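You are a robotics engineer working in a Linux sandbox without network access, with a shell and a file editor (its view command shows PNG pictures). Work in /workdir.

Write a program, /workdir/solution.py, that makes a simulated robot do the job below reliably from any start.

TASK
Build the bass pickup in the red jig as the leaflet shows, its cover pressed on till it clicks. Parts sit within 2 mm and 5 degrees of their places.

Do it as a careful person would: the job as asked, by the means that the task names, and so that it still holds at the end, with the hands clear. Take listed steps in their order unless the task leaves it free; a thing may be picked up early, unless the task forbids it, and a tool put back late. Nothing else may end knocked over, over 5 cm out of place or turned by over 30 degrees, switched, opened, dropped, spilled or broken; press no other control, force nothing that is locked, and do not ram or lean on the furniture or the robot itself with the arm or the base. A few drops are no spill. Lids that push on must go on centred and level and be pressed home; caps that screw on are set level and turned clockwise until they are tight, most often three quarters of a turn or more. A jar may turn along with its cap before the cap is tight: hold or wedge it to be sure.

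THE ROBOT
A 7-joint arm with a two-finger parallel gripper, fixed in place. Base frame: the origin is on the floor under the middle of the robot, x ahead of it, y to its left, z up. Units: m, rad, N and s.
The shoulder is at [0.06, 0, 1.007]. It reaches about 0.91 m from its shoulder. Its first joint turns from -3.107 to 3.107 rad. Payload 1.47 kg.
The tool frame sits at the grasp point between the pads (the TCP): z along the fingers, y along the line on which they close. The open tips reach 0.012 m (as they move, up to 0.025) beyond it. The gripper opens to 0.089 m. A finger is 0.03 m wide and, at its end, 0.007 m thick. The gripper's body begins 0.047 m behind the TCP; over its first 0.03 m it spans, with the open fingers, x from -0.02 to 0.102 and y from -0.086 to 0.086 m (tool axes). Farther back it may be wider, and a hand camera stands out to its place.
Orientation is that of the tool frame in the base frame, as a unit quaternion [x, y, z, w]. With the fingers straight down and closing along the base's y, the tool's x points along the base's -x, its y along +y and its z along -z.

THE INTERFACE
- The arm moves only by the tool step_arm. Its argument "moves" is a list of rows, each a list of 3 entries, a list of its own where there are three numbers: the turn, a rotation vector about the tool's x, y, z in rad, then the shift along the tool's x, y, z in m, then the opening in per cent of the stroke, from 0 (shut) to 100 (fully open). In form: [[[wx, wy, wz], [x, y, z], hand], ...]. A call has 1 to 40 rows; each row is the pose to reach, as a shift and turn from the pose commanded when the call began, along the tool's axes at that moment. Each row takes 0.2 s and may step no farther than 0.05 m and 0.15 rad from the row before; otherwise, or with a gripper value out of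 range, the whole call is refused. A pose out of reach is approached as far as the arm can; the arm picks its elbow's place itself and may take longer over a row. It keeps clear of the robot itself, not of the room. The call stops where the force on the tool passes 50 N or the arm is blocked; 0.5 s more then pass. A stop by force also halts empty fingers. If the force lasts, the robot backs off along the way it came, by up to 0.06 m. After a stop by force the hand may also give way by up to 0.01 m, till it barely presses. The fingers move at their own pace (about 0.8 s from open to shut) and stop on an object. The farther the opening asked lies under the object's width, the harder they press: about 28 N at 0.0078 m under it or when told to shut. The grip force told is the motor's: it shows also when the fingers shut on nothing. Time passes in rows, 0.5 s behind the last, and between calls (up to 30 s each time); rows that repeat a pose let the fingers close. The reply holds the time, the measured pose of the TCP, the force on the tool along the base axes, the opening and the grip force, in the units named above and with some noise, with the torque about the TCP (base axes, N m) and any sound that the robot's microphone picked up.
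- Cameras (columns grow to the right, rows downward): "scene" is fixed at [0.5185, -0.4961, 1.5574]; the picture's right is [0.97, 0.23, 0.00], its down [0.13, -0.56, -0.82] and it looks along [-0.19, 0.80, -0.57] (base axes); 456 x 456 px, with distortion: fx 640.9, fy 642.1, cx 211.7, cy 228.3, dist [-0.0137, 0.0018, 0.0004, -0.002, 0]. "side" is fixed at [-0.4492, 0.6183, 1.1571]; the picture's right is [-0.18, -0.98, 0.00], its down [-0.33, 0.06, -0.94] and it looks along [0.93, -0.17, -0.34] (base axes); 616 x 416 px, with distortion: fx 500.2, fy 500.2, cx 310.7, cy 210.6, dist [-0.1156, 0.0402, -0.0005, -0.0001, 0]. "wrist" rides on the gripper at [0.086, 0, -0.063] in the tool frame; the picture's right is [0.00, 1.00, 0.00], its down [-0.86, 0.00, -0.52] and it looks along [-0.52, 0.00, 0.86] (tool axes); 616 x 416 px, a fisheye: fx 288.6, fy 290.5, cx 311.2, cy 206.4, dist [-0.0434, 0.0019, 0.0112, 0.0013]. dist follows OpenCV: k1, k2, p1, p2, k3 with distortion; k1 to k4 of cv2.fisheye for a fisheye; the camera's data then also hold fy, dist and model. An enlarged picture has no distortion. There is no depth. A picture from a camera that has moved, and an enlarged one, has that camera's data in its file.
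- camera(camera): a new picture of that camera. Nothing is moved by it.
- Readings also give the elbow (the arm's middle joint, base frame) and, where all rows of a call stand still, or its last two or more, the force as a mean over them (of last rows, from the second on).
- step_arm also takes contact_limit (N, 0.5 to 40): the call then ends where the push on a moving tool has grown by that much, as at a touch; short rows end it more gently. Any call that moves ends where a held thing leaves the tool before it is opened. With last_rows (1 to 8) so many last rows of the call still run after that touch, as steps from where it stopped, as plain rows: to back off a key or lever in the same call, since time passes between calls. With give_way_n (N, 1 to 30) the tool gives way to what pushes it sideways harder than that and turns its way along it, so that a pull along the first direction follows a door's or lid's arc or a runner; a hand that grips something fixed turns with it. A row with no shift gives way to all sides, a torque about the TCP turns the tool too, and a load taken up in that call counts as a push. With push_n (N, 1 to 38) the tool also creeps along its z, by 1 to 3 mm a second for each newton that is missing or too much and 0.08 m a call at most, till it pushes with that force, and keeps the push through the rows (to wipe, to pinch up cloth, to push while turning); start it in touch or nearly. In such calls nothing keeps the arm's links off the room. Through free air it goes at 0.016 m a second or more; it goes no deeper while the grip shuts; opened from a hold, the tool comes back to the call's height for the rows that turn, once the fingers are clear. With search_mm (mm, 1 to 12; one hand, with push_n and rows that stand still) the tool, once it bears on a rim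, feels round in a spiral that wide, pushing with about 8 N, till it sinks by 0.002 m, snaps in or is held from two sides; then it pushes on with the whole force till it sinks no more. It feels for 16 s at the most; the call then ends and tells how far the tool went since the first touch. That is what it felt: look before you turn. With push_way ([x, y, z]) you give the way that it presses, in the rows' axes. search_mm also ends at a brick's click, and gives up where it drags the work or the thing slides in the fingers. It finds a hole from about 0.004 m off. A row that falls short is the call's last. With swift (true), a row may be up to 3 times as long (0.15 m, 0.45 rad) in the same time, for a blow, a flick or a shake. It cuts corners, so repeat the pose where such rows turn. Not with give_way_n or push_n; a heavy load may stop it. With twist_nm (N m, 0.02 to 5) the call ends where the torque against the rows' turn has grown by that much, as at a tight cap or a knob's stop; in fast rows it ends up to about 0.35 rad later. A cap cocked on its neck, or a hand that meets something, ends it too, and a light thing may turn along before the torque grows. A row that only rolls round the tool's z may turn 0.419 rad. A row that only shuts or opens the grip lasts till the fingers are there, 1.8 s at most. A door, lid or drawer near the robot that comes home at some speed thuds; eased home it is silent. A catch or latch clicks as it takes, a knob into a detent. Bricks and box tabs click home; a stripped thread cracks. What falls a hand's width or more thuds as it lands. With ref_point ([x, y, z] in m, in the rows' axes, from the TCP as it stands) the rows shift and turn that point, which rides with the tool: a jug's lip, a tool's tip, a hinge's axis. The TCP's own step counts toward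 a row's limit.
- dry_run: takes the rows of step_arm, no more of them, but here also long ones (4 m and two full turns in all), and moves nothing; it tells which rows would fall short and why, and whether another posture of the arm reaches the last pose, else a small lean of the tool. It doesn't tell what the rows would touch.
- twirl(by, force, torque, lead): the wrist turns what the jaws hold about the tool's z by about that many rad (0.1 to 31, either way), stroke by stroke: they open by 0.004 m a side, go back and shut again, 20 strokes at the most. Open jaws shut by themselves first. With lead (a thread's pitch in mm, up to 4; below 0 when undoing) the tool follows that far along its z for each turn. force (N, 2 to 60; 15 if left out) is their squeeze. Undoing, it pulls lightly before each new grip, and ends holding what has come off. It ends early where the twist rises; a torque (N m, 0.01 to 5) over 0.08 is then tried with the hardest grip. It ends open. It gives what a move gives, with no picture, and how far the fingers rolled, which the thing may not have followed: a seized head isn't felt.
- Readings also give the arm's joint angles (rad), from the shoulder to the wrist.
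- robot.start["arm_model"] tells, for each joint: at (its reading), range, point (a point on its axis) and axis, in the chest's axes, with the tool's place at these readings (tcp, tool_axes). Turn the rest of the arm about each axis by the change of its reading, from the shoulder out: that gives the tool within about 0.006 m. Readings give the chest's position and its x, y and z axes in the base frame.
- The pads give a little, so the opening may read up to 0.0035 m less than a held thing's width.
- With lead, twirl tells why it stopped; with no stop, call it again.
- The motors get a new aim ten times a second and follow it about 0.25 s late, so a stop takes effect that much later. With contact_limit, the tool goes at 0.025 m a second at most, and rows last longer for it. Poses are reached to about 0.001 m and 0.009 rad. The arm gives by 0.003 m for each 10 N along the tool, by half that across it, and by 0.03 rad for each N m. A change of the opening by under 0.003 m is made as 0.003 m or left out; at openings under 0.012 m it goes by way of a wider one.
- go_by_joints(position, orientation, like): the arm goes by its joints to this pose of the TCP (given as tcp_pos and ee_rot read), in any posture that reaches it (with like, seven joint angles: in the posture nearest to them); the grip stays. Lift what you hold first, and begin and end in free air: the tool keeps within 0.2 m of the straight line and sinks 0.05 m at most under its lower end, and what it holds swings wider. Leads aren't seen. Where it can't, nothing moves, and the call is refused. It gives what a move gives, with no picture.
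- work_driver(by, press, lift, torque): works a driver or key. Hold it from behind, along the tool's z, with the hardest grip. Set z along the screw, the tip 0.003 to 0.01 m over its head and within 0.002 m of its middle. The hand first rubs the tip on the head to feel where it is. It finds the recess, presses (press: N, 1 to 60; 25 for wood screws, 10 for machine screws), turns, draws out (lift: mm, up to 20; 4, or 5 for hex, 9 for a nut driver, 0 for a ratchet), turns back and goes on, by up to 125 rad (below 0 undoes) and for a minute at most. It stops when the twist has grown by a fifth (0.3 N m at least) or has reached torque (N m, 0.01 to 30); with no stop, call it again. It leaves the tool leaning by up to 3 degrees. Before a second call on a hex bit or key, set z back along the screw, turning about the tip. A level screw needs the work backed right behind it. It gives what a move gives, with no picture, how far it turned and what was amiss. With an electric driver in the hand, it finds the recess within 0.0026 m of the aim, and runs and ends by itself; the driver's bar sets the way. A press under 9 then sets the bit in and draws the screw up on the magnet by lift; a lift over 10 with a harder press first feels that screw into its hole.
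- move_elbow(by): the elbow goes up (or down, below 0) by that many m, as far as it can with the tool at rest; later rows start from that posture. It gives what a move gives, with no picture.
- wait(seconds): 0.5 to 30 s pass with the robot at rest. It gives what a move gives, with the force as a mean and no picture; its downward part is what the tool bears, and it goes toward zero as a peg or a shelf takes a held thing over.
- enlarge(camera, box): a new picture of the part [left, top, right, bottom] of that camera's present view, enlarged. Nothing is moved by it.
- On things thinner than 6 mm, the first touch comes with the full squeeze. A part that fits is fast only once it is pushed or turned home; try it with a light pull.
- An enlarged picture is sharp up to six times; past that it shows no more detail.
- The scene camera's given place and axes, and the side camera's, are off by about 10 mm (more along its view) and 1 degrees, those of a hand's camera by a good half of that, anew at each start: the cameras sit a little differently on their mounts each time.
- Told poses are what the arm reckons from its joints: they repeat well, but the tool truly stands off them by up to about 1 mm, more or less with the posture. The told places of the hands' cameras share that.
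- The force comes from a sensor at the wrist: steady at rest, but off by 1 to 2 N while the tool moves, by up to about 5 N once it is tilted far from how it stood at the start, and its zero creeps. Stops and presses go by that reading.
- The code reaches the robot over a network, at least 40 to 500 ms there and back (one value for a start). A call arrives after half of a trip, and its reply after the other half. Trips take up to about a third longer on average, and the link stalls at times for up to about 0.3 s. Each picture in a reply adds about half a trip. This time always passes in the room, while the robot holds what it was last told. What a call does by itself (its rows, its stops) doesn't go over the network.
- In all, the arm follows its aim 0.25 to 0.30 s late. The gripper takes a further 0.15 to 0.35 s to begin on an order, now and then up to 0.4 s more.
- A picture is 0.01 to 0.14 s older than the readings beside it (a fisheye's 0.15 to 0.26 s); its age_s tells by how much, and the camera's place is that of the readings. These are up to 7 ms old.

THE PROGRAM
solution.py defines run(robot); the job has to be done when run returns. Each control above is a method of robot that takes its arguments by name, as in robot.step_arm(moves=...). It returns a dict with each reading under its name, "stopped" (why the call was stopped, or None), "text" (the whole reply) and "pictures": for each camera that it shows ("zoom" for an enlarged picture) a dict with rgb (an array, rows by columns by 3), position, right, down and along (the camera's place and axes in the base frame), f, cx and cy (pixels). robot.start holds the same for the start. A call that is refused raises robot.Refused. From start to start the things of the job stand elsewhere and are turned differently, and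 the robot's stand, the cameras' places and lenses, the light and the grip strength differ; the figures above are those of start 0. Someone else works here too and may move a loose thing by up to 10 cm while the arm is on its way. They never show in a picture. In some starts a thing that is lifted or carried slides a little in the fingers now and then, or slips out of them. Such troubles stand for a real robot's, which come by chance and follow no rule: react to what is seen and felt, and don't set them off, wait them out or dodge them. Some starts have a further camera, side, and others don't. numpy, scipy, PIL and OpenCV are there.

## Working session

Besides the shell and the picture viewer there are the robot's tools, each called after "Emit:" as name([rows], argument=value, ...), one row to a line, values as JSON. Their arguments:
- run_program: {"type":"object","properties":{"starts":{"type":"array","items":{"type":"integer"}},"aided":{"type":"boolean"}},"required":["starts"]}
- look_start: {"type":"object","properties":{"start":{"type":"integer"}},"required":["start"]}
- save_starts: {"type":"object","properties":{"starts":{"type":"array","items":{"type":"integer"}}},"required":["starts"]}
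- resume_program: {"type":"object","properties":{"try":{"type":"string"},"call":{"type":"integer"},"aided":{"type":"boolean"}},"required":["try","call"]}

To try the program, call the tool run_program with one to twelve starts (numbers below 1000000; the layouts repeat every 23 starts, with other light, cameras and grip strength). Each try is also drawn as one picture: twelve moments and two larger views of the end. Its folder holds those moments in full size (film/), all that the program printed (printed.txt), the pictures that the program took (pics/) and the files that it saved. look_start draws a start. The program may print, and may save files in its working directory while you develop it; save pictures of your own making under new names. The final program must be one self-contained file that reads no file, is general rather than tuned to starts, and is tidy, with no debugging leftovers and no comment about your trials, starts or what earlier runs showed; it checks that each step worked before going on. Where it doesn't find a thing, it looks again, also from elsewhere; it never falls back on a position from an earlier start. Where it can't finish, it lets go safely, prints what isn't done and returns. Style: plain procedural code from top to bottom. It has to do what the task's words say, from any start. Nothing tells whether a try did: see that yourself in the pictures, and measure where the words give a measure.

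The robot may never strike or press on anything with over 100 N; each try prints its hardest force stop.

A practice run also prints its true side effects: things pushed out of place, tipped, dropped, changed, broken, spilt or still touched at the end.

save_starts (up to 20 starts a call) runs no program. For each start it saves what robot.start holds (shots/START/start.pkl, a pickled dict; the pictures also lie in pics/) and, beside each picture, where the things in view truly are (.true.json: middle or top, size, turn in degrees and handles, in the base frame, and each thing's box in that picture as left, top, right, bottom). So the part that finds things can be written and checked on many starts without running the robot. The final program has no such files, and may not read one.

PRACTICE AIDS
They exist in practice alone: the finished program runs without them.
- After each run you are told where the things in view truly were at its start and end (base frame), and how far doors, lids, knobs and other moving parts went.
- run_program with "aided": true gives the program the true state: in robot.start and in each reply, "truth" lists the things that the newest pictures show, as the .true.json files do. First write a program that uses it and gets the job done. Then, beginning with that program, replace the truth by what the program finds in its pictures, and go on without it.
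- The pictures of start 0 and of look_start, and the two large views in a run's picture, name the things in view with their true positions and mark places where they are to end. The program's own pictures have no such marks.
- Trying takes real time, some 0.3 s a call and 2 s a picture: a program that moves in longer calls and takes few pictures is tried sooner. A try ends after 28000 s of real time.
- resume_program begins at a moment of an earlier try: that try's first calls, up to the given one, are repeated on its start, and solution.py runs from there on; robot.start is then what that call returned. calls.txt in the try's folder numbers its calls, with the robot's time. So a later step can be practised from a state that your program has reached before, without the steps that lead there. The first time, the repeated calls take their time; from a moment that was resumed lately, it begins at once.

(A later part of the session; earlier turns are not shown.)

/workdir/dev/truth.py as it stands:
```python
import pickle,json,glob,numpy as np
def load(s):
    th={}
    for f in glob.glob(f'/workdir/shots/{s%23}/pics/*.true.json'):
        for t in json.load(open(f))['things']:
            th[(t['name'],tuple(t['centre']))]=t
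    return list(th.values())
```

```bash
cd /workdir && cat src/g_plan.py
```

```text
# ---------------------------------------------------------------- planning grips

def obstacles(things, room):
    """Boxes that the hand has to keep out of: the furniture and what is built, widened by the room, and loose things."""
    return ([(pose, half + (room, room, 0)) for pose, half in fixed_boxes() + thing_boxes(state["built"])]
            + [(pose, half + room) for pose, half in thing_boxes(things)]
            + [(pose, half + room + MM) for pose, half in state["leaflet"]])


def near(boxes, point, distance):
    """Those boxes that come within a distance of a point."""
    return [box for box in boxes if np.linalg.norm(np.maximum(np.abs(apply(inverse(box[0]), point)) - box[1], 0)) < distance]


def lowest(boxes):
    return min(pose[2, 3] - np.abs(pose[2, :3]) @ half for pose, half in boxes)


def bottom_of(kind, pose):
    """The height of a part's lowest point."""
    return apply(pose, rims(kind)[0])[:, 2].min()


def upright(thing):
    return abs(thing["pose"][2, 2]) > 0.7


def seat_pose(seat):
    return state["jig"] @ pose_of(MM * np.array(seat))


def grip_frames(thing):
    """The places at which a part can be pinched.

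    Each has a frame whose y is the line along which the fingers close and whose z is up, the half sizes of the faces
    that the pads meet (y being half the width), the wanted and least bite, a cost, and whether it suits the seat.
    """
    kind, pose, half = thing["kind"], thing["pose"], half_sizes(thing["kind"])
    rotation, centre, bites = pose[:3, :3], centre_of(thing), BITES[kind]
    quarter = turn(UP * np.pi / 2)
    if kind == "pole" and upright(thing):
        grips = [(centre, rotation @ turn(UP * yaw), half * (0, 1, 0.93), bites, 0, True)
                 for yaw in np.arange(0, np.pi, 15 * DEG)]
    elif kind == "pole":
        side = unit(np.cross(UP, rotation[:, 2]))
        rotation = np.stack([rotation[:, 2], side, np.cross(rotation[:, 2], side)], 1)
        grips = [(centre, rotation, np.array([0.93 * half[2], half[1], 0]), (4.2, 2.2), 0, False),
                 (centre, rotation @ quarter, half[[0, 2, 1]] * (0.7, 1, 0.7), (6.5, 3.5), 0, False)]
    else:
        if not upright(thing):
            rotation, half = rotation @ turn((np.sign(rotation[2, 1]) * -np.pi / 2, 0, 0)), half[[0, 2, 1]]
        grips = [(centre, rotation, half - (SHAPES[kind][0][4] * MM, 0, 0), bites, 5 * (not upright(thing)), upright(thing))]
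        if 2 * half[0] < STROKE - 0.006:
            grips.append((centre, rotation @ quarter, half[[1, 0, 2]], bites, 0, False))
        if kind == "baseplate":
            pin_pairs = apply(pose, MM * np.array([(-43.5, 0, 11), (43.5, 0, 11)]))
            grips += [(place, rotation, MM * np.array([0, 13.2, 5]), (8.5, 5), 1.5, True) for place in pin_pairs]
    return [(pose_of(place, frame @ turn(UP * flip)), *rest) for place, frame, *rest in grips for flip in (0, np.pi)]


def pinch(frame, half, shift, pitch, roll):
    """The tool pose at which both pads just reach a part's faces, the width they meet and the width they must pass."""
    rotation = turn((roll, 0, 0)) @ turn((0, -pitch, 0)) @ FINGERS_DOWN
    faces = np.stack(np.meshgrid(np.linspace(-1, 1, 41), (-1, 1), (-1, 1)), -1).reshape(2, -1, 3) * half @ rotation
    middle = np.array([shift, 0, half[2]]) @ rotation
    covered = np.abs(faces[..., 0] - middle[0]) < 0.0141
    if not covered.any(1).all():
        return None
    depth = np.where(covered, faces[..., 2], np.inf).min(1).max()
    width = 2 * half[1] * np.cos(roll) + half[2] * abs(np.sin(roll))
    place = rotation @ (middle[0], 0, depth - tip_reach(width))
    return frame @ pose_of(place, rotation), width, np.ptp(faces[..., 1])


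def approach(tool):
    """The way out of a grip: back along the fingers, or upward along the pads' faces where the fingers lean far."""
    return -tool[:3, 2] if tool[2, 2] < -0.8 else unit(UP - tool[2, 1] * tool[:3, 1])


def fit_in(kind, seat, hold, width, others, leeway=0.0):
    """The best way to bring a held part to its seat: its pose there, the height at which to let go, and the cost."""
    best = None
    boxes = near(obstacles(others, 0.2 * MM), seat[:3, 3], 0.15)
    heading = tool_angles(state["aim"])[0]
    spin = yaw_of(pose_of(rotation=FINGERS_DOWN) @ hold) if kind == "pole" else 0
    clearance = -0.1 * MM if kind == "baseplate" else 0.2 * MM
    for yaw in np.arange(4) * np.pi / 2 if kind == "pole" else (0, np.pi):
        pose = seat @ level_pose(0, yaw + spin)
        tool = pose @ inverse(hold)
        for lift in MM * np.arange(0, DROPS[kind] + leeway + 0.1, 0.5):
            if gaps(hand_boxes(shifted(tool, UP * lift), width, RELEASE), boxes).min() > clearance:
                turning = 0.15 * abs(tool_angles(tool)[0] - heading) + 0.5 * abs(np.sin(yaw))
                cost = (20 if kind == "pole" else 150) * lift + turning
                if (best is None or cost < best["cost"]) and joint_angles(shifted(tool, UP * 0.02)) is not None:
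                    best = {"pose": pose, "lift": lift, "cost": cost}
                break
    return best


def needs_steep_grip(thing):
    return thing["kind"] in ("pole", "spacer", "magnet") and not upright(thing)


def steep_grip(frame, half):
    """A grip with the pads' corners on a toppled part, from which bringing the hand upright rights the part too."""
    rotation = turn((0, -STEEP, 0)) @ FINGERS_DOWN
    corner = np.array([min(0.005 - half[0], MM), 0, 0.5 * MM - min(half[:2])])
    return frame @ pose_of(corner - rotation @ (-0.015, 0, tip_reach(2 * half[1])), rotation)


def steep_plans(thing, others, room=3 * MM):
    """The steep grips that fit: on the rear end of a lying pole, or on the end faces of a bar that lies on its side."""
    frames = grip_frames(thing)
    for frame, half, *_ in frames[:2] if thing["kind"] == "pole" else frames[2:]:
        tool = steep_grip(frame, half)
        clear = gaps(hand_boxes(tool, 2 * half[1], 0.009), obstacles(others, room))
        if frame[2, 2] > 0.995 and clear[:2].min() > -0.6 * MM and clear[2:].min() > 3 * MM:
            if all(joint_angles(shifted(tool, UP * lift)) is not None for lift in (0, 0.05)):
                yield {"thing": thing, "tool": tool, "width": 2 * half[1], "opening": 2 * half[1] + 0.009,
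                       "to_floor": thing["kind"] == "pole", "direct": False, "cost": 10}


def either_way(sizes):
    return np.array([0] + [sign * size for size in sizes for sign in (1, -1)])


def grip_options(thing, others, seat):
    """Ways to set the fingers on a thing, the plainest first; those that cannot serve for its seat come last."""
    surroundings = [(spare * MM, near(obstacles(others, room * MM), centre_of(thing), 0.2), penalty)
                    for spare, room, penalty in ((5.5, 6, 0), (4, 3, 0.8), (3, 1.5, 2), (2, 0.7, 5))]
    standing = thing["kind"] == "pole" and upright(thing)
    options = []
    for frame, half, bites, extra, suits in grip_frames(thing):
        heading = tool_angles(frame @ pose_of(rotation=FINGERS_DOWN))[0]
        extra += 0.2 * abs(heading + 1.2 * standing) + 1.5 * (abs(heading) > 155 * DEG)
        plate = thing_boxes([thing]) if half[0] == 0 and not standing else []
        plate = plate[:1] + plate[1 + len(PINS):]
        shifts = MM * either_way((4, 7, 10, 13, 14.7) if half[0] < 0.02 else (4, 8, 13, 20, 28, 36, 44))
        for shift in shifts[np.abs(shifts) < half[0] + (0.012 if half[0] else 0.0105)]:
            for pitch in DEG * np.r_[either_way((6, 12, 18, 24)), 32, 40, 48]:
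                for roll in DEG * either_way(() if standing else (7, 14)):
                    hopeful = suits and roll == 0 and seat is not None
                    cost = extra + 60 * abs(shift) + 6 * abs(pitch) + 30 * abs(roll) + 20 * (not hopeful)
                    options += [(cost + penalty, hopeful, frame, half, bites, shift, pitch, roll, spare, boxes + plate)
                                for spare, boxes, penalty in surroundings]
    return sorted(options, key=lambda option: option[0])


def plan_grip(thing, seat, others):
    """The best grip on a thing, or None. It is direct if the part can go from it straight into the seat."""
    kind = thing["kind"]
    best = next(steep_plans(thing, others), None) if needs_steep_grip(thing) and seat is not None else None
    out_of_reach = set()
    for cost, hopeful, frame, half, (wanted, least), shift, pitch, roll, spare, boxes in grip_options(thing, others, seat):
        if best and cost >= best["cost"] - 0.3:
            break
        attitude = (id(frame), pitch, roll, round(shift / 0.02))
        pinched = attitude not in out_of_reach and pinch(frame, half, shift, pitch, roll)
        if not pinched:
            continue
        touching, width, passage = pinched
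        opening = min(STROKE, max(passage + 2 * spare, 0.0122))
        if gaps(hand_boxes(touching @ pose_of(UP * least * MM), width, opening - width), boxes).min() < 0.4 * MM:
            continue
        if any(joint_angles(shifted(touching, approach(touching) * lift)) is None for lift in (0.025, -least * MM)):
            out_of_reach.add(attitude)
            continue
        for bite in np.linspace(wanted, least, 6):
            tool = touching @ pose_of(UP * bite * MM)
            hand = hand_boxes(tool, width, opening - width)
            if gaps(hand, boxes).min() < 0.4 * MM:
                continue
            firm = bite > 3.3 or kind == "baseplate"
            direct = hopeful and firm and fit_in(kind, seat, inverse(tool) @ thing["pose"], width, others) is not None
            total = cost + 2.5 * (wanted - bite) / (wanted - least) + 20 * (hopeful and not direct)
            if best is None or total < best["cost"]:
                floor = gaps(hand, fixed_boxes() + thing_boxes(state["built"])).min()
                best = {"thing": thing, "tool": tool, "width": width, "opening": opening, "direct": direct, "cost": total,
                        "to_floor": floor < MM and bite < 2.6}
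                best.update(floor=floor, info=np.round((width / MM, shift / MM, pitch / DEG, roll / DEG, bite, spare / MM), 1))  #D
            if direct or not hopeful:
                break
    return best


def rest_attitude(held, most_lean):
    """How to lean the hand to set the held part down the right way up, and the tool's height over the ground then."""
    kind, hold = held["kind"], held["hold"]
    axis = hold[:3, 1 if kind == "spacer" and abs(hold[2, 2]) < min(0.6, abs(hold[2, 1])) else 2]
    axis = -axis if axis[2] > 0 else axis
    if kind == "pole" and axis[2] > -np.cos(36 * DEG):
        axis = unit(axis * axis[2] - UP)
    normal = np.cross(axis, -UP)
    options = []
    for angle in np.linspace(1, 0, 11) * min(np.arccos(np.clip(-axis[2], -1, 1)), most_lean):
        tool = pose_of(rotation=FINGERS_DOWN @ turn(unit(normal) * angle))
        part = bottom_of(kind, tool @ hold)
        drop = max(0.0, part - lowest(hand_boxes(tool, held["width"], RELEASE)))
        options.append((max(drop, 1.5 * MM) - 0.003 * angle, tool, drop - part))
    return min(options, key=lambda option: option[0])[1:]


def plan_rest(held):
    """A tool pose that sets the held part on a free, level spot from which it can be taken well, or else on any."""
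    kind = held["kind"]
    boxes = obstacles(state["things"], 8 * MM)
    spots = [apply(state["kit"], (x, y, 0)) for x in np.arange(-0.24, 0.35, 0.02) for y in np.arange(-0.17, 0.09, 0.02)]
    spots.sort(key=lambda spot: abs(np.linalg.norm((spot - SHOULDER)[:2]) - 0.53)
               + 0.4 * np.linalg.norm(spot - state["jig"][:3, 3]) + 6 * (kind == "pole") * ground(spot, fixed_boxes()))
    for margin, choosy in ((0.024, True), (0.014, True), (0.008, False)):
        attitude, height = rest_attitude(held, 50 * DEG * choosy)
        for spot in spots:
            for heading in DEG * np.array((0, -30, 30, -60, 60, -90, 90, -120, 120, -150, 150)):
                tool = level_pose(0, azimuth(spot) + heading) @ attitude
                tool = shifted(tool, spot * (1, 1, 0) - apply(tool @ held["hold"], middle_of(kind)) * (1, 1, 0))
                tool = shifted(tool, UP * (ground(spot, fixed_boxes()) + height))
                thing = {"kind": kind, "pose": tool @ held["hold"]}
                frame = level_pose(spot, yaw_of(thing["pose"]))
                half = np.abs(frame[:3, :3].T @ thing["pose"][:3, :3]) @ half_sizes(kind) + margin
                under = ground(plane_grid(frame, half[0], half[1], 0.004), fixed_boxes() + thing_boxes(state["things"]))
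                if np.ptp(under) > MM or under.max() > state["jig"][2, 3] - MM:
                    continue
                hand = hand_boxes(shifted(tool, UP * MM), held["width"], RELEASE)
                if gaps(hand, boxes).min() < 0 or joint_angles(tool) is None:
                    continue
                if not (choosy and needs_steep_grip(thing)) or any(steep_plans(laid_flat(thing), state["things"], 0.008)):
                    return tool
    return None


def laid_flat(thing):
    """A toppled part as it comes to rest when it is let go."""
    kind, centre, axis = thing["kind"], centre_of(thing), unit(thing["pose"][:3, 2] * (1, 1, 0))
    centre[2] = ground(centre, fixed_boxes()) + half_sizes(kind)[1]
    rotation = np.stack([np.cross(UP, axis), UP, axis], 1)
    return {"kind": kind, "pose": pose_of(centre - rotation @ middle_of(kind), rotation)}


def on_its_side(pose):
    """A spacer's pose, rolled by a quarter turn about its length."""
    return pose @ pose_of(middle_of("spacer"), turn((np.pi / 2, 0, 0))) @ pose_of(-middle_of("spacer"))
```

```bash
cd /workdir && cat src/h_do.py | head -420
```

```text
# ---------------------------------------------------------------- moving over the bench

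def carried_boxes(tool):
    held = state["held"]
    load = boxes_of(held["kind"], tool @ held["hold"])[:1] if held else []
    return hand_boxes(tool, max(state["gap"], state["opening"])) + load


def raised(tool, height):
    """The pose, lifted if need be, so that the hand and its load stay this high over the jig."""
    return shifted(tool, UP * max(0.0, state["jig"][2, 3] + height - lowest(carried_boxes(tool))))


def check_load():
    held = state["held"]
    if held and state["gap"] < max(MM, held["width"] - 0.005):
        state.update(held=None, fallen=apply(state["tool"] @ held["hold"], middle_of(held["kind"])))
        raise Mishap("the %s is not in the fingers" % held["kind"])


def travel(robot, goal):
    """Takes the hand to a pose by a way over the parts and clear of the leaflet, and lets it come to rest."""
    start = state["aim"]
    for height in (0.036, 0.07, 0.11, 0.16):
        way = [raised(pose, height) for pose in [start] + line(start, goal, 0.04)]
        if all(gaps(carried_boxes(pose), [sheet]).min() > 0.01 for pose in way[1:-1] for sheet in state["leaflet"]):
            break
    way = [start] + [shifted(start, UP * 0.006)] * bool(state["held"]) + way + [goal]
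    rows = [row for a, b in zip(way, way[1:]) if np.abs(a - b).max() > 1e-4 for row in line(a, b, 0.049)]
    if not follow(robot, rows + [goal] * 2):
        print("travel stopped", state["reply"]["text"].split("\n")[-1])  #D
        check_load()
        move(robot, raised(state["aim"], 0.1))
        if not (go_by_joints(robot, raised(goal, 0.09)) and move(robot, goal, rest=2)):
            check_load()
            raise Mishap("the arm did not get where it should")
    check_load()


def straighten_arm(robot, point):
    """Undoes the elbow's drift to one side, on the way toward a point."""
    if abs(state["joints"][2]) > 0.6:
        high = raised(state["aim"], 0.11)
        move(robot, high)
        between = apply(state["kit"], (apply(inverse(state["kit"]), point)[0] / 2, -0.05, 0.15))
        go_by_joints(robot, tool_pose(between, np.clip(tool_angles(high)[0], -2.5, 2.5)))


def let_go(robot):
    """Opens the fingers a little and draws them back from the part."""
    state["opening"], state["held"] = state["gap"] + RELEASE + 0.4 * MM, None
    start = state["aim"]
    follow(robot, [shifted(start, approach(start) * lift * MM) for lift in (0, 0, 0, 4, 12, 25, 40, 40, 40)])


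# ---------------------------------------------------------------- looking for the parts

def viewpoints(point, distance, headings):
    """Reachable poses from which the camera looks down on a point."""
    for heading, lean in headings:
        toward = azimuth(point) + heading * DEG
        axis = np.array([np.sin(toward), -np.cos(toward), 0])
        pose = raised(looking_pose(point, distance, heading * DEG, 20 * DEG, lean * DEG * axis), 0.036)
        clear = all(gaps(hand_boxes(pose, STROKE), [sheet]).min() > 0.015 for sheet in state["leaflet"])
        if clear and np.linalg.norm((apply(pose, (0, 0, -0.3)) - SHOULDER)[:2]) > 0.2 and joint_angles(pose) is not None:
            yield pose


def free_seats(kind):
    taken = [thing["seat"] for thing in state["built"] if thing["kind"] == kind]
    return [seat for seat in SEATS[kind] if seat not in taken]


def open_steps():
    return [kind for kind in SEATS if free_seats(kind)]


def locate_jig(views):
    """Finds the jig in some views, even if it has been moved far."""
    if track_jig(views, []) is None:
        jig, support = max((fit_jig_alone(view, state["jig"][2, 3]) for view in views), key=lambda fit: fit[1])
        if support < 0.4:
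            raise Mishap("the jig was not seen")
        turned = wrap(2 * (yaw_of(jig) - yaw_of(state["jig"]))) / 2
        place_jig(level_pose(np.r_[jig[:2, 3], state["jig"][2, 3]], yaw_of(state["jig"]) + turned))


def look_for_jig(robot):
    """Looks for the jig from high above, past the part in the hand."""
    middle = state["jig"][:3, 3]
    travel(robot, looking_pose(middle, 0.33, tool_angles(state["aim"])[0], 3 * DEG))
    locate_jig([take_view(robot, middle + 0.18 * np.array([(a, b, 0) for a, b in CORNERS]))])


def survey(robot, wide):
    """Looks over the whole kit and lists the loose parts. The wide look covers more, and from the other side."""
    state["opening"] = STROKE
    views = []
    headings = [(-70, 14), (-40, 14), (-110, 14), (-20, 20), (0, 28), (-150, 14), (70, 14)]
    headings = [(-heading if wide else heading, lean) for heading, lean in headings]
    columns, rows = ((-0.3, -0.13, 0.04, 0.21, 0.38), (0.08, -0.16)) if wide else ((-0.2, -0.04, 0.12, 0.28), (0.04, -0.12))
    for index, x in enumerate(columns):
        for y in rows[::(-1) ** index]:
            point = apply(state["kit"], (x, y, -0.01))
            pose = next(viewpoints(point, 0.27, headings), None)
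            if pose is not None:
                straighten_arm(robot, point)
                travel(robot, pose)
                patch = [(x + 0.14 * a, y + 0.14 * b, -0.01) for a, b in CORNERS]
                views.append(take_view(robot, apply(state["kit"], patch)))
    if not views:
        raise Mishap("the kit cannot be looked over")
    state["leaflet"] = state["leaflet"] or find_leaflet(views)
    locate_jig(views)
    area = state["kit"] @ pose_of((0.04, -0.02, 0)), 0.4 + 0.1 * wide, 0.22 + 0.04 * wide
    state["things"] = []
    for kind in LOOKING_ORDER:
        if free_seats(kind):
            state["things"] += detect(kind, len(free_seats(kind)), views, area, state["things"], kind == open_steps()[0])
    for thing in state["things"]:  #D
        print("  ", thing["kind"], (apply(inverse(state["jig"]), centre_of(thing)) / MM).round(1), "up %.2f merit %.2f" % (thing["pose"][2, 2], thing["merit"]))  #D


def inspect(robot, kind, point, margin=0.03):
    """Looks at one part from close by and from three sides, and lists it as a loose part."""
    state["opening"] = STROKE
    reach = half_sizes(kind).max() + margin
    poses = list(viewpoints(point, 0.17, [(heading, lean) for lean in (0, 14, 28) for heading in range(-150, 151, 30)]))
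    views, eyes = [], [state["aim"] @ state["mount"]]
    for count in range(3):
        if poses:
            apart = [min(np.linalg.norm((pose @ state["mount"] - eye)[:3, 3]) for eye in eyes[count > 0:]) for pose in poses]
            turning = [abs(tool_angles(pose)[0] - tool_angles(state["aim"])[0]) for pose in poses]
            pose = poses.pop(int(np.argmax(np.minimum(apart, 0.09) * count - 0.01 * np.array(turning))))
            travel(robot, pose)
            eyes.append(pose @ state["mount"])
            views.append(take_view(robot, point + reach * np.array([(a, b, 0) for a, b in CORNERS])))
    area = level_pose(np.r_[point[:2], state["jig"][2, 3]], 0), reach + 0.02, reach + 0.02
    found = detect(kind, 1, views, area, state["things"], True) if views else []
    if not found:
        state["blanks"].append(point)
        raise Mishap("the %s is not where it was expected" % kind)
    print("inspected", kind, (apply(inverse(state["jig"]), centre_of(found[0])) / MM).round(1), "up", found[0]["pose"][2, :3].round(2), "merit %.2f" % found[0]["merit"], "off", ((centre_of(found[0]) - point) / MM).round(1))  #D
    state["things"].append(dict(found[0], inspected=True))
    return state["things"][-1]


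def take_stock(robot, kind):
    """Lists the loose parts anew. One that has left the fingers and does not show well is sought where that happened."""
    survey(robot, wide=state["stale"] % 2 == 0)
    fallen = state["fallen"]
    state.update(stale=0, fallen=None)
    if fallen is not None:
        state["doubt"] |= kind in ("spacer", "coil") and np.linalg.norm((fallen - state["jig"][:3, 3])[:2]) < 0.1
        sure = [thing for thing in state["things"] if thing["kind"] != kind or thing["merit"] > 0.55]
        if sum(thing["kind"] == kind for thing in sure) < len(free_seats(kind)):
            state["things"] = sure
            inspect(robot, kind, np.r_[fallen[:2], state["jig"][2, 3]], 0.06)


# ---------------------------------------------------------------- taking and placing parts

def corners_of(kind, pose, margin=0.0):
    half = half_sizes(kind) + margin
    return apply(pose, [middle_of(kind) + half * (a, b, c) for a, b in CORNERS for c in (-1, 1)])


def others_than(thing):
    return [other for other in state["things"] if other is not thing]


def plain(thing):
    """Whether a part's pose is known well enough to plan a grip on it."""
    return thing.get("inspected") or (abs(thing["pose"][2, 2]) > 0.995 and thing["merit"] > 0.6)


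def in_the_way(thing):
    """Whether a loose part lies where the pickup is being built."""
    zone = state["jig"] @ pose_of(UP * 0.031), np.array([0.056, 0.038, 0.03])
    return gaps([core_of(thing)], [zone]).min() < 0


def choose(robot, kind, seat):
    """The plan for a part that is in the way, or else for the easiest of this kind. Doubtful ones get a closer look."""
    while True:
        best = None
        things = list(filter(in_the_way, state["things"])) or [thing for thing in state["things"] if thing["kind"] == kind]
        for thing in sorted(things, key=lambda thing: (not upright(thing), not plain(thing), -thing["merit"])):
            if not plain(thing):
                state["things"] = others_than(thing)
                inspect(robot, thing["kind"], centre_of(thing))
                break
            straight_in = thing["kind"] == kind and not thing.get("tried") and not state["doubt"]
            plan = plan_grip(thing, seat if straight_in else None, others_than(thing))
            if plan and (best is None or plan["cost"] < best["cost"]):
                best = plan
            if best and best["cost"] < 15:
                return best
        else:
            return best


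def pick(robot, plan):
    """Looks at a part from close by, corrects the grip to where it lies, and shuts the fingers on it.

    A spacer is a little higher than wide, so the fingers' gap tells whether it lies on its side.
    """
    thing, kind = plan["thing"], plan["thing"]["kind"]
    straighten_arm(robot, centre_of(thing))
    state["opening"] = plan["opening"]
    back = approach(plan["tool"])
    travel(robot, shifted(plan["tool"], back * 0.035))
    view = take_view(robot, corners_of(kind, thing["pose"], 0.012))
    screens = state["leaflet"] + thing_boxes(others_than(thing) + state["built"]) + fixed_boxes()[1:]
    slack = (3, 3, 0.15, 0.3, 0.3, 0.01 if kind == "pole" and upright(thing) else 3)
    pose, support = fit_shape(kind, thing["pose"], [view], slack, screens=screens)
    match = colour_match(kind, pose, [view], screens)[0]
    change = pose @ inverse(thing["pose"])
    print("pick", kind, plan.get("info"), "cost %.1f floor %.1f" % (plan["cost"], plan.get("floor", 0) / MM), "support %.2f match %.2f" % (support, match),  #D
          "moved", ((apply(change, centre_of(thing)) - centre_of(thing)) / MM).round(1), (turn_vector(change[:3, :3]) / DEG).round(1))  #D
    if match < 0.1 or support < (0.25 if match > 0.5 else 0.4):
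        state["blanks"].append(centre_of(thing))
        raise Mishap("the %s is no longer where it was seen" % kind)
    thing["pose"], tool = pose, change @ plan["tool"]
    sink = tip_reach(plan["width"]) - tip_reach(plan["opening"]) + 0.002 if plan["to_floor"] else 0.0
    heights = np.r_[0.025, 0.016, np.arange(0.012, 0.0041, -0.002), np.arange(0.003, -sink - 1e-4, -0.001)]
    rows = [shifted(tool, back * height) for height in heights]
    reached = follow(robot, line(state["aim"], rows[0]) + rows[1:] + rows[-1:], contact_limit=3)
    short = (state["tool"][:3, 3] - tool[:3, 3]) @ back
    if not reached and short > 0.002:
        print("short", short / MM, state["reply"]["text"].split("\n")[-1])  #D
        move(robot, shifted(tool, back * 0.03))
        raise Mishap("the fingers met something on their way to the %s" % kind)
    state["opening"] = 0.0
    follow(robot, [state["aim"]] * 3)
    hold = inverse(state["tool"]) @ pose
    hold = shifted(hold, (0, -apply(hold, middle_of(kind))[1], 0))
    if kind == "spacer" and upright(thing) and SPACER_WIDTH < state["gap"] < 0.01 and state["rolls"] < 3:
        hold, plan["direct"] = on_its_side(hold), False
        state["rolls"] += 1
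        print("rolled", state["gap"])  #D
    if abs(state["gap"] - plan["width"]) > 0.003:
        plan.update(width=state["gap"], direct=False)
    state.update(things=others_than(thing), held={"kind": kind, "hold": hold, "width": plan["width"]})
    print("  closed: short %.1f gap %.1f of %.1f" % (short / MM, state["gap"] / MM, plan["width"] / MM), "force", state["reply"]["force"], state["reply"]["finger_force"])  #D
    check_load()


def look_at_hold(view):
    """Refits how the held part sits between the pads, where it may have slid or swung."""
    held, tool = state["held"], view["tool"]
    kind, prior = held["kind"], tool @ held["hold"]
    spin = 0.01 if kind == "pole" and abs(held["hold"][2, 2]) > 0.9 else 0.7
    pose, support = fit_shape(kind, prior, [view], (1.5, 0.5, 0.8, 0.5, 4, spin), axes=tool[:3, :3])
    pads = pose_of((0, 0, tip_reach(held["width"]) - 0.003))
    if support < 0.7 or np.abs(corners_of(kind, pose) - corners_of(kind, prior)).max() > 0.002:
        for x, z, pitch in [(x, z, pitch) for x in (0, -4, 4) for z in (0, 3, 6) for pitch in (0, -9, 9)]:
            start = tool @ pads @ pose_of(MM * np.array([x, 0, z]), turn((0, pitch * DEG, 0))) @ inverse(pads) @ held["hold"]
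            fit = fit_shape(kind, start, [view], (2, 0.5, 2, 3, 8, spin), axes=tool[:3, :3])
            if fit[1] > support + 0.03:
                pose, support = fit
    change = inverse(tool) @ pose @ inverse(held["hold"])  #D
    print("  hold support %.2f" % support, "shift", ((apply(inverse(tool) @ pose, middle_of(held["kind"])) - apply(held["hold"], middle_of(held["kind"]))) / MM).round(1), (turn_vector(change[:3, :3]) / DEG).round(1))  #D
    if support > 0.35:
        held["hold"] = inverse(tool) @ pose


def look_at_seat(view, kind, seat, screens):
    """Where a view shows a seat to be: by the jig, and more exactly by the baseplate or a pole's coil."""
    jig = track_jig([view], screens)
    if jig is None:
        raise Mishap("the jig is no longer where it was")
    change, pose = jig @ inverse(state["jig"]), seat_pose(seat)
    bases = [thing for thing in state["built"] if thing["kind"] == ("coil" if kind == "pole" else "baseplate")]
    if bases:
        base = min(bases, key=lambda thing: np.linalg.norm(centre_of(thing) - pose[:3, 3]))
        screens = screens + thing_boxes([thing for thing in state["built"] if thing is not base]) + boxes_of("jig", jig)[1:]
        slack, reaches = (0.6, 0.6, 0.1, 0.1, 0.1, 0.6), (1.5, 1, 0.7, 0.4, 0.4)
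        seen, support = fit_shape(base["kind"], change @ base["pose"], [view], slack, reaches, screens)
        print("  base", base["kind"], "support %.2f" % support, (apply(inverse(change @ base["pose"]), seen[:3, 3]) / MM).round(1), "%.1f" % (wrap(yaw_of(seen) - yaw_of(base["pose"])) / DEG))  #D
        if support > 0.55:
            change = seen @ inverse(base["pose"])
    return change @ pose


def look_at_part(robot, kind, seat):
    """How far a new picture shows a part to be beside and over its seat, or None if it shows none there."""
    view = take_view(robot, corners_of("baseplate", state["jig"], 0.015))
    home = look_at_seat(view, kind, seat, boxes_of(kind, seat_pose(seat)))
    screens = boxes_of("jig", state["jig"])[1:] + thing_boxes(state["built"]) * (kind != "cover")
    slack = (0.5, 0.5, 3, 0.3, 0.3, 0.01) if kind == "pole" else (0.7, 1.5, 2, 2, 2, 2)
    fits = [fit_shape(kind, shifted(home, UP * height), [view], slack, screens=screens, axes=home[:3, :3])
            for height in (0, 0.003)]
    pose, support = max(fits, key=lambda fit: fit[1])
    off = corners_of(kind, pose) - corners_of(kind, home)
    match = colour_match(kind, pose, [view], screens)[0]
    print("  seated support %.2f match %.2f" % (support, match), "side %.1f z %.1f..%.1f" % (np.abs(off[:, :2]).max() / MM, off[:, 2].min() / MM, off[:, 2].max() / MM))  #D
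    return (np.abs(off[:, :2]).max(), off[:, 2].max()) if support > 0.45 and match > 0.15 else None


def touch_top(robot, tool, start):
    """Lowers the fingertips from this height over a pose till they touch. Returns how far over the pose that is."""
    heights = np.r_[np.arange(start, 0.006, -0.002), MM * np.arange(5, -5, -1), -4 * MM]
    move(robot, shifted(tool, UP * start))
    follow(robot, [shifted(tool, UP * height) for height in heights], contact_limit=2)
    print("  touch %.1f" % ((state["tool"][2, 3] - tool[2, 3]) / MM))  #D
    return state["tool"][2, 3] - tool[2, 3]


def hover_over(robot, kind, seat):
    """Takes the shut fingers over a seat. Returns the tool pose at which they touch a part that is home in it."""
    home = seat_pose(seat)
    tool = touching_pose(apply(home, 2 * middle_of(kind)), yaw_of(home) + (kind == "pole") * np.pi / 2)
    state["opening"] = 0.0
    travel(robot, shifted(tool, UP * 0.024))
    return tool


def help_home(robot, kind, seat):
    """Feels how high a part stands in its seat, and presses it down its guides or rubs it off a rim. True if it is home."""
    tool = hover_over(robot, kind, seat)
    rise = touch_top(robot, tool, 0.024)
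    for force in (8, 14):
        if FLUSH < rise < (GUIDES[kind] - 4) * MM:
            push_down(robot, force, 8)
        elif FLUSH < rise < 0.007:
            spiral = [turn(UP * angle)[:, 0] * min(0.0004 * angle, 0.0018) for angle in np.arange(0, 4.5 * np.pi, 0.55)]
            follow(robot, [shifted(state["aim"], shift) for shift in spiral] + [state["aim"]] * 2, push_n=2.5)
        else:
            break
        print("  helped to %.1f" % ((state["tool"][2, 3] - tool[2, 3]) / MM), state["reply"]["force"])  #D
        rise = touch_top(robot, tool, rise + 0.003)
    move(robot, shifted(tool, UP * 0.04))
    return abs(rise) < FLUSH


def lower_into(robot, seat):
    """Aligns the held part with its seat by eye and lowers it. True if it went in, None if it cannot from this grip."""
    held = state["held"]
    kind, entry = held["kind"], GUIDES[held["kind"]] * MM
    seating = fit_in(kind, seat_pose(seat), held["hold"], held["width"], state["things"], 2.5)
    if seating is None:
        return None
    over = shifted(seating["pose"], UP * (entry + 0.006)) @ inverse(held["hold"])
    travel(robot, raised(over, 0.036))
    if not move(robot, over, 0.005, rest=2, contact_limit=5):
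        check_load()
        raise Mishap("the %s met something over its seat" % kind)
    view = take_view(robot, np.r_[corners_of("baseplate", state["jig"], 0.008),
                                  corners_of(kind, state["tool"] @ held["hold"], 0.004)])
    look_at_hold(view)
    target = look_at_seat(view, kind, seat, boxes_of(kind, view["tool"] @ held["hold"]))
    seating = fit_in(kind, target, held["hold"], held["width"], state["things"], 2.5)
    if seating is None:
        return None
    home, lift = seating["pose"] @ inverse(held["hold"]), seating["lift"]
    move(robot, shifted(home, UP * (entry + 0.003)), 0.01, rest=1)
    print("  over", ((state["tool"][:3, 3] - home[:3, 3]) / MM).round(1), "lift", lift / MM)  #D
    heights = np.r_[entry + MM * np.arange(2, -2.1, -1), np.arange(entry - 0.004, -0.003, -0.002)]
    end = lift if lift else -0.002
    follow(robot, [shifted(home, UP * height) for height in np.r_[heights[heights > end], end, end]], contact_limit=3)
    print("  down", ((state["tool"][:3, 3] - home[:3, 3]) / MM).round(1), state["reply"]["force"], bool(state["reply"]["stopped"]))  #D
    check_load()
    touched = state["tool"][2, 3] - home[2, 3]
    allowed = {"pole": 0.014, "cover": 0.006, "coil": max(lift + 0.002, 0.004)}.get(kind, min(lift + 0.0013, 0.0022))
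    if touched > allowed and state["reply"]["stopped"]:
        push_down(robot, 3, search_mm=2.5)
        print("  search", ((state["tool"][:3, 3] - home[:3, 3]) / MM).round(1), state["reply"]["force"], "t %.1f" % (_LOG[-1][2]["t"] - _LOG[-2][2]["t"]), state["reply"]["text"].split("\n")[-1][:40])  #D
        check_load()
    return bool(state["tool"][2, 3] - home[2, 3] < (allowed if entry > 0.004 else entry + 0.002))


def count_in(kind, seat):
    state["built"].append({"kind": kind, "seat": seat, "pose": seat_pose(seat)})


def sits(robot, kind, seat, side, rise):
    """Whether a part that is seen this far beside and over its seat is in it. Low or doubtful parts are also felt."""
    if GUIDES[kind] > 4 and side < 0.0017 and rise < (UNCLICKED + MM if kind == "cover" else 0.0016):
        return True
    return kind != "cover" and side < 0.004 and rise < 0.008 + 0.007 * (kind == "pole") and help_home(robot, kind, seat)


def insert(robot, seat):
    """Puts the held part into its seat and checks that it sits there. If it will not go in, it stays in the hand."""
    kind = state["held"]["kind"]
    for _ in range(3):
        result = lower_into(robot, seat)
        if result is not False:
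            break
    if result:
        let_go(robot)
        offset = look_at_part(robot, kind, seat)
        if sits(robot, kind, seat, *offset) if offset else kind == "pole" and help_home(robot, kind, seat):
            count_in(kind, seat)
        else:
            state["doubt"] = kind == "coil"
            inspect(robot, kind, apply(seat_pose(seat), middle_of(kind)))
    elif result is False:
        state["doubt"] = kind == "coil"
        raise Mishap("the %s does not go into its seat" % kind)


def adopt(robot, kind):
    """Counts a loose part that is found lying in a free seat as built in. True if there is one."""
    for seat in free_seats(kind):
        home = seat_pose(seat)
        for thing in state["things"]:
            if thing["kind"] == kind and abs(thing["pose"][2, 2]) > 0.99 and not thing.get("tried"):
                askew = abs(thing["pose"][:3, 0] @ home[:3, 1]) * half_sizes(kind)[0] * (kind != "pole")
                side = np.linalg.norm((centre_of(thing) - home[:3, 3])[:2]) + askew
                rise = corners_of(kind, thing["pose"])[:, 2].max() - corners_of(kind, home)[:, 2].max()
                if sits(robot, kind, seat, side, rise):
                    state["things"] = others_than(thing)
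                    count_in(kind, seat)
                    return True
                thing["tried"] = side < 0.004
    return False
```

```bash
cd /workdir && sed -n 420,520p src/h_do.py; cat src/z_main.py; cat dev/build.sh; cat dev/drop.py; ls dev
```

```text
def set_down(robot):
    """Sets the held part down on a free spot, and returns it as a thing in the pose in which it was let go."""
    held = state["held"]
    for looked in (False, True):
        tool = plan_rest(held)
        if tool is None:
            raise Trouble("there is no free spot for the %s" % held["kind"])
        travel(robot, shifted(tool, UP * (0.008 if looked else 0.02)))
        if not looked:
            look_at_hold(take_view(robot, corners_of(held["kind"], state["tool"] @ held["hold"], 0.01)))
    move(robot, shifted(tool, -UP * 0.004), 0.001, contact_limit=2)
    print("set down", held["kind"], (apply(inverse(state["jig"]), apply(state["tool"] @ held["hold"], middle_of(held["kind"]))) / MM).round(1), "up", (state["tool"] @ held["hold"])[2, :3].round(2), "dz %.1f" % ((state["tool"][2, 3] - tool[2, 3]) / MM), state["reply"]["force"])  #D
    check_load()
    thing = {"kind": held["kind"], "pose": state["tool"] @ held["hold"]}
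    let_go(robot)
    return thing


def check_bed(robot):
    """Feels whether the magnet and the spacers are still home, as far as no coil lies on them."""
    state["doubt"] = False
    covered = [thing["seat"][1] for thing in state["built"] if thing["kind"] == "coil"]
    for thing in state["built"][1:]:
        if all(y * thing["seat"][1] < 0 for y in covered) and not help_home(robot, thing["kind"], thing["seat"]):
            state["built"] = [other for other in state["built"] if other is not thing]
            raise Mishap("a %s has left its seat" % thing["kind"])


def place_next(robot, kind):
    """Fills a free seat of this kind. A part that lies badly or in the way is instead set down for a better grip."""
    if state["stale"] and state["held"]:
        look_for_jig(robot)
    elif state["stale"]:
        take_stock(robot, kind)
    if not state["held"] and not adopt(robot, kind):
        if state["doubt"] and not any(map(in_the_way, state["things"])):
            check_bed(robot)
        seat = free_seats(kind)[0]
        plan = choose(robot, kind, seat_pose(seat))
        if plan is None:
            raise Mishap("no %s was found that can be taken" % kind)
        pick(robot, plan)
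        if plan["direct"]:
            insert(robot, seat)
    if state["held"]:
        left = set_down(robot)
        found = inspect(robot, left["kind"], centre_of(left))
        if left["kind"] == "spacer" and not upright(left):
            found["pose"] = on_its_side(found["pose"])


def build(robot):
    """Puts the parts in, step by step. After a mishap the kit is looked over anew, every other time more widely."""
    most, attempts, mishaps = 0, 0, 0
    while open_steps():
        snapshot()  #D
        if len(state["built"]) >= LAST: raise Trouble("LAST")  #D
        try:
            place_next(robot, open_steps()[0])
        except (Mishap, robot.Refused) as mishap:
            print("Looking again, as %s." % mishap)
            mishaps += 1
            state["stale"] = mishaps
        attempts += 1
        if len(state["built"]) > most:
            most, attempts, mishaps = len(state["built"]), 0, 0
        if attempts == 16:
            raise Trouble("a %s could not be put in" % open_steps()[0])


def press_cover(robot):
    """Presses on the cover's middle with shut fingers till it clicks, and feels that it stays down."""
    for _ in range(3):
        tool = hover_over(robot, "cover", SEATS["cover"][0])
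        if -2 * FLUSH < touch_top(robot, tool, 0.012) < 2 * UNCLICKED:
            for force in (20, 28, 36):
                push_down(robot, force, 12)
                print("press", force, "%.1f" % ((state["tool"][2, 3] - tool[2, 3]) / MM), state["reply"]["force"], state["reply"]["text"].split("\n")[13:])  #D
                clicked = "snap" in state["reply"]["text"] or "click" in state["reply"]["text"]
                if clicked:
                    break
            if abs(touch_top(robot, tool, 0.006)) < FLUSH + clicked * 0.5 * MM:
                return
        look_for_jig(robot)
    raise Trouble("the cover did not click home")


def clear_hand(robot):
    """Sets down what the hand still holds, and lifts the open hand clear of the work."""
    if state["held"]:
        try:
            set_down(robot)
        except (Trouble, Mishap, robot.Refused):
            move(robot, shifted(state["aim"], -UP * 0.3), 0.004, contact_limit=3)
            let_go(robot)
    move(robot, shifted(state["aim"], UP * 0.05))
    state["opening"] = STROKE
    move(robot, shifted(state["aim"], UP * 0.08), rest=2)


def run(robot):
    begin(robot)
    resume(robot)  #D
    try:
        calibrate(robot, find_jig(robot))
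        build(robot)
        snapshot()  #D
        press_cover(robot)
        print("The pickup is built and its cover is pressed home.")
    except (Trouble, Mishap, robot.Refused) as trouble:
        print("Stopped, as %s. Not done: %s." % (trouble, ", ".join(open_steps() + ["pressing the cover on"])))
    clear_hand(robot)
# build.sh dev [RUN CALL] | build.sh final
cd /workdir
if [ "$1" = final ]; then cat src/[a-z]_*.py | grep -v '#D$' > solution.py
else cat src/[a-z]_*.py > solution.py
  if [ -n "$2" ]; then echo "RESUME = ('$2', $3)" >> solution.py; else echo "RESUME = None" >> solution.py; fi
  echo "LAST = ${LAST:-99}" >> solution.py; cat dev/wrap.py >> solution.py; [ -n "$EXTRA" ] && cat $EXTRA >> solution.py; fi
python3 -m py_compile solution.py && wc -l solution.py

# ---- practice only: lets held parts fall on the way and misplaces the jig in mind, to exercise the recovery
_RNG = np.random.default_rng()
_DROPS = {}
_RATE = {"baseplate": 0.45, "magnet": 0.45, "spacer": 0.25, "coil": 0.3, "pole": 0.15, "cover": 0.4}
_plain_getattr = _Proxy.__getattr__
def _dropping(self, name):
    call = _plain_getattr(self, name)
    if name != "step_arm": return call
    def step(**kw):
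        held = state.get("held")
        if held and len(kw) == 1 and len(kw["moves"]) >= 7 and kw["moves"][0][2] == 0 and _DROPS.get(held["kind"], 0) < (2 if held["kind"] == "pole" else 1) and _RNG.random() < _RATE[held["kind"]]:
            _DROPS[held["kind"]] = _DROPS.get(held["kind"], 0) + 1
            n = len(kw["moves"]); k = int(_RNG.integers(max(2, n - 7), n - 1))
            wide = min(100, 100 * (max(state["gap"], 0.006) + 0.008) / STROKE)
            rows = [[m[0], m[1], wide if i >= k else 0] for i, m in enumerate(kw["moves"][:k + 3])]
            print("INJECT drop", held["kind"], "row", k, "of", len(kw["moves"]))
            call(moves=rows)
            reply = dict(call(moves=[[[0, 0, 0], [0, 0, -0.04], wide]] * 2 + [[[0, 0, 0], [0, 0, -0.04], 0]] * 4))
            reply["stopped"] = "the held thing left the tool"
            return reply
        return call(**kw)
    return step
_Proxy.__getattr__ = _dropping
_lower_into = lower_into
def lower_into(robot, seat):
    if "jig" not in _DROPS and _RNG.random() < 0.02:
        _DROPS["jig"] = 1
        d = _RNG.uniform(0.01, 0.07); a = _RNG.uniform(0, 6.28); y = _RNG.uniform(-15, 15)
        print("INJECT jig", round(d, 3), round(a, 1), round(y))
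        place_jig(state["jig"] @ level_pose((d * np.cos(a), d * np.sin(a), 0), y * DEG))
    return _lower_into(robot, seat)
build.sh
crop.py
dims.py
drop.py
drops.py
edge.py
equiv.py
ev.sh
evaldet.py
evalplan.py
fitgeo.py
geo.py
k.py
k10.py
k2.py
k3.py
k4.py
k5.py
k6.py
k7.py
k8.py
k9.py
lib.py
lib0.py
main_survey.py
over.py
recal.pkl
recal.py
redet.py
sheet.py
show.sh
src_018
src_019
src_020
src_023
src_027
stand.py
sum.py
truth.py
wrap.py
```

```bash
cd /workdir && grep -n "" runs/027_start161/calls.txt | sed -n 500,530p | cut -c1-260; cat dev/lib.py; cat dev/hook*.py 2>/dev/null | head -120
```

```text
500:500 1099.0 s enlarge
501:501 1101.1 s step_arm
502:502 1101.3 s enlarge
503:503 1105.0 s step_arm
504:504 1105.2 s enlarge
505:505 1106.9 s step_arm
506:506 1108.7 s go_by_joints
507:507 1114.4 s step_arm
508:508 1116.1 s step_arm
509:509 1116.4 s enlarge
510:510 1120.0 s step_arm
511:511 1121.9 s step_arm
512:512 1127.4 s step_arm
513:513 1128.3 s step_arm
514:514 1130.7 s step_arm
515:515 1131.8 s step_arm
516:516 1133.4 s step_arm
517:517 1134.3 s step_arm
518:518 1135.9 s step_arm
519:519 1136.9 s step_arm
520:520 1138.5 s step_arm
521:521 1139.5 s step_arm
522:522 1141.2 s step_arm
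523:523 1142.2 s step_arm
524:524 1143.7 s step_arm
525:525 1144.7 s step_arm
526:526 1146.2 s step_arm
527:527 1147.1 s step_arm
528:528 1148.7 s step_arm
529:529 1149.6 s step_arm
530:530 1151.2 s step_arm
import sys,glob,pickle,numpy as np,cv2
sys.path.insert(0,'/workdir/dev')
from truth import load
np.set_printoptions(precision=4,suppress=True,linewidth=200)
src=''.join(open(f).read() for f in sorted(glob.glob('/workdir/src/[a-z]_*.py')))
S={}
exec(compile(src,'sol','exec'),S)
globals().update({k:v for k,v in S.items() if not k.startswith('__')})
def load_run(r):
    d=pickle.load(open(r+'/log.pkl','rb'))
    state.clear(); state.update(d['state']); state['rims']={}; state.setdefault('kit',state.get('jig'))
    for v in d['views']:
        v['image']=v['image'].astype(np.float32)
        v['camera']=v['tool']@state['mount']
    return d
def survey(k):
    r=glob.glob(f'/workdir/runs/01[012]_start{46+k}')[0]
    d=load_run(r)
    return d['views'][d['state']['first']:], d['views'][:d['state']['first']]
KIND={'brass baseplate':'baseplate','bar magnet':'magnet','wooden spacer':'spacer','wound coil':'coil','steel pole piece':'pole','white pickup cover':'cover'}
def truth(k):
    return [dict(t,kind=KIND[t['name']],c=np.array(t['centre'])) for t in load(k) if t['name'] in KIND]
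_survey=survey
def survey(k):
    views,cal=_survey(k)
    state['mount'],state['jig']=pickle.load(open('/workdir/dev/recal.pkl','rb'))[k]
    state['kit']=state['jig']
    for v in views+cal: v['camera']=v['tool']@state['mount']
    return views,cal
```

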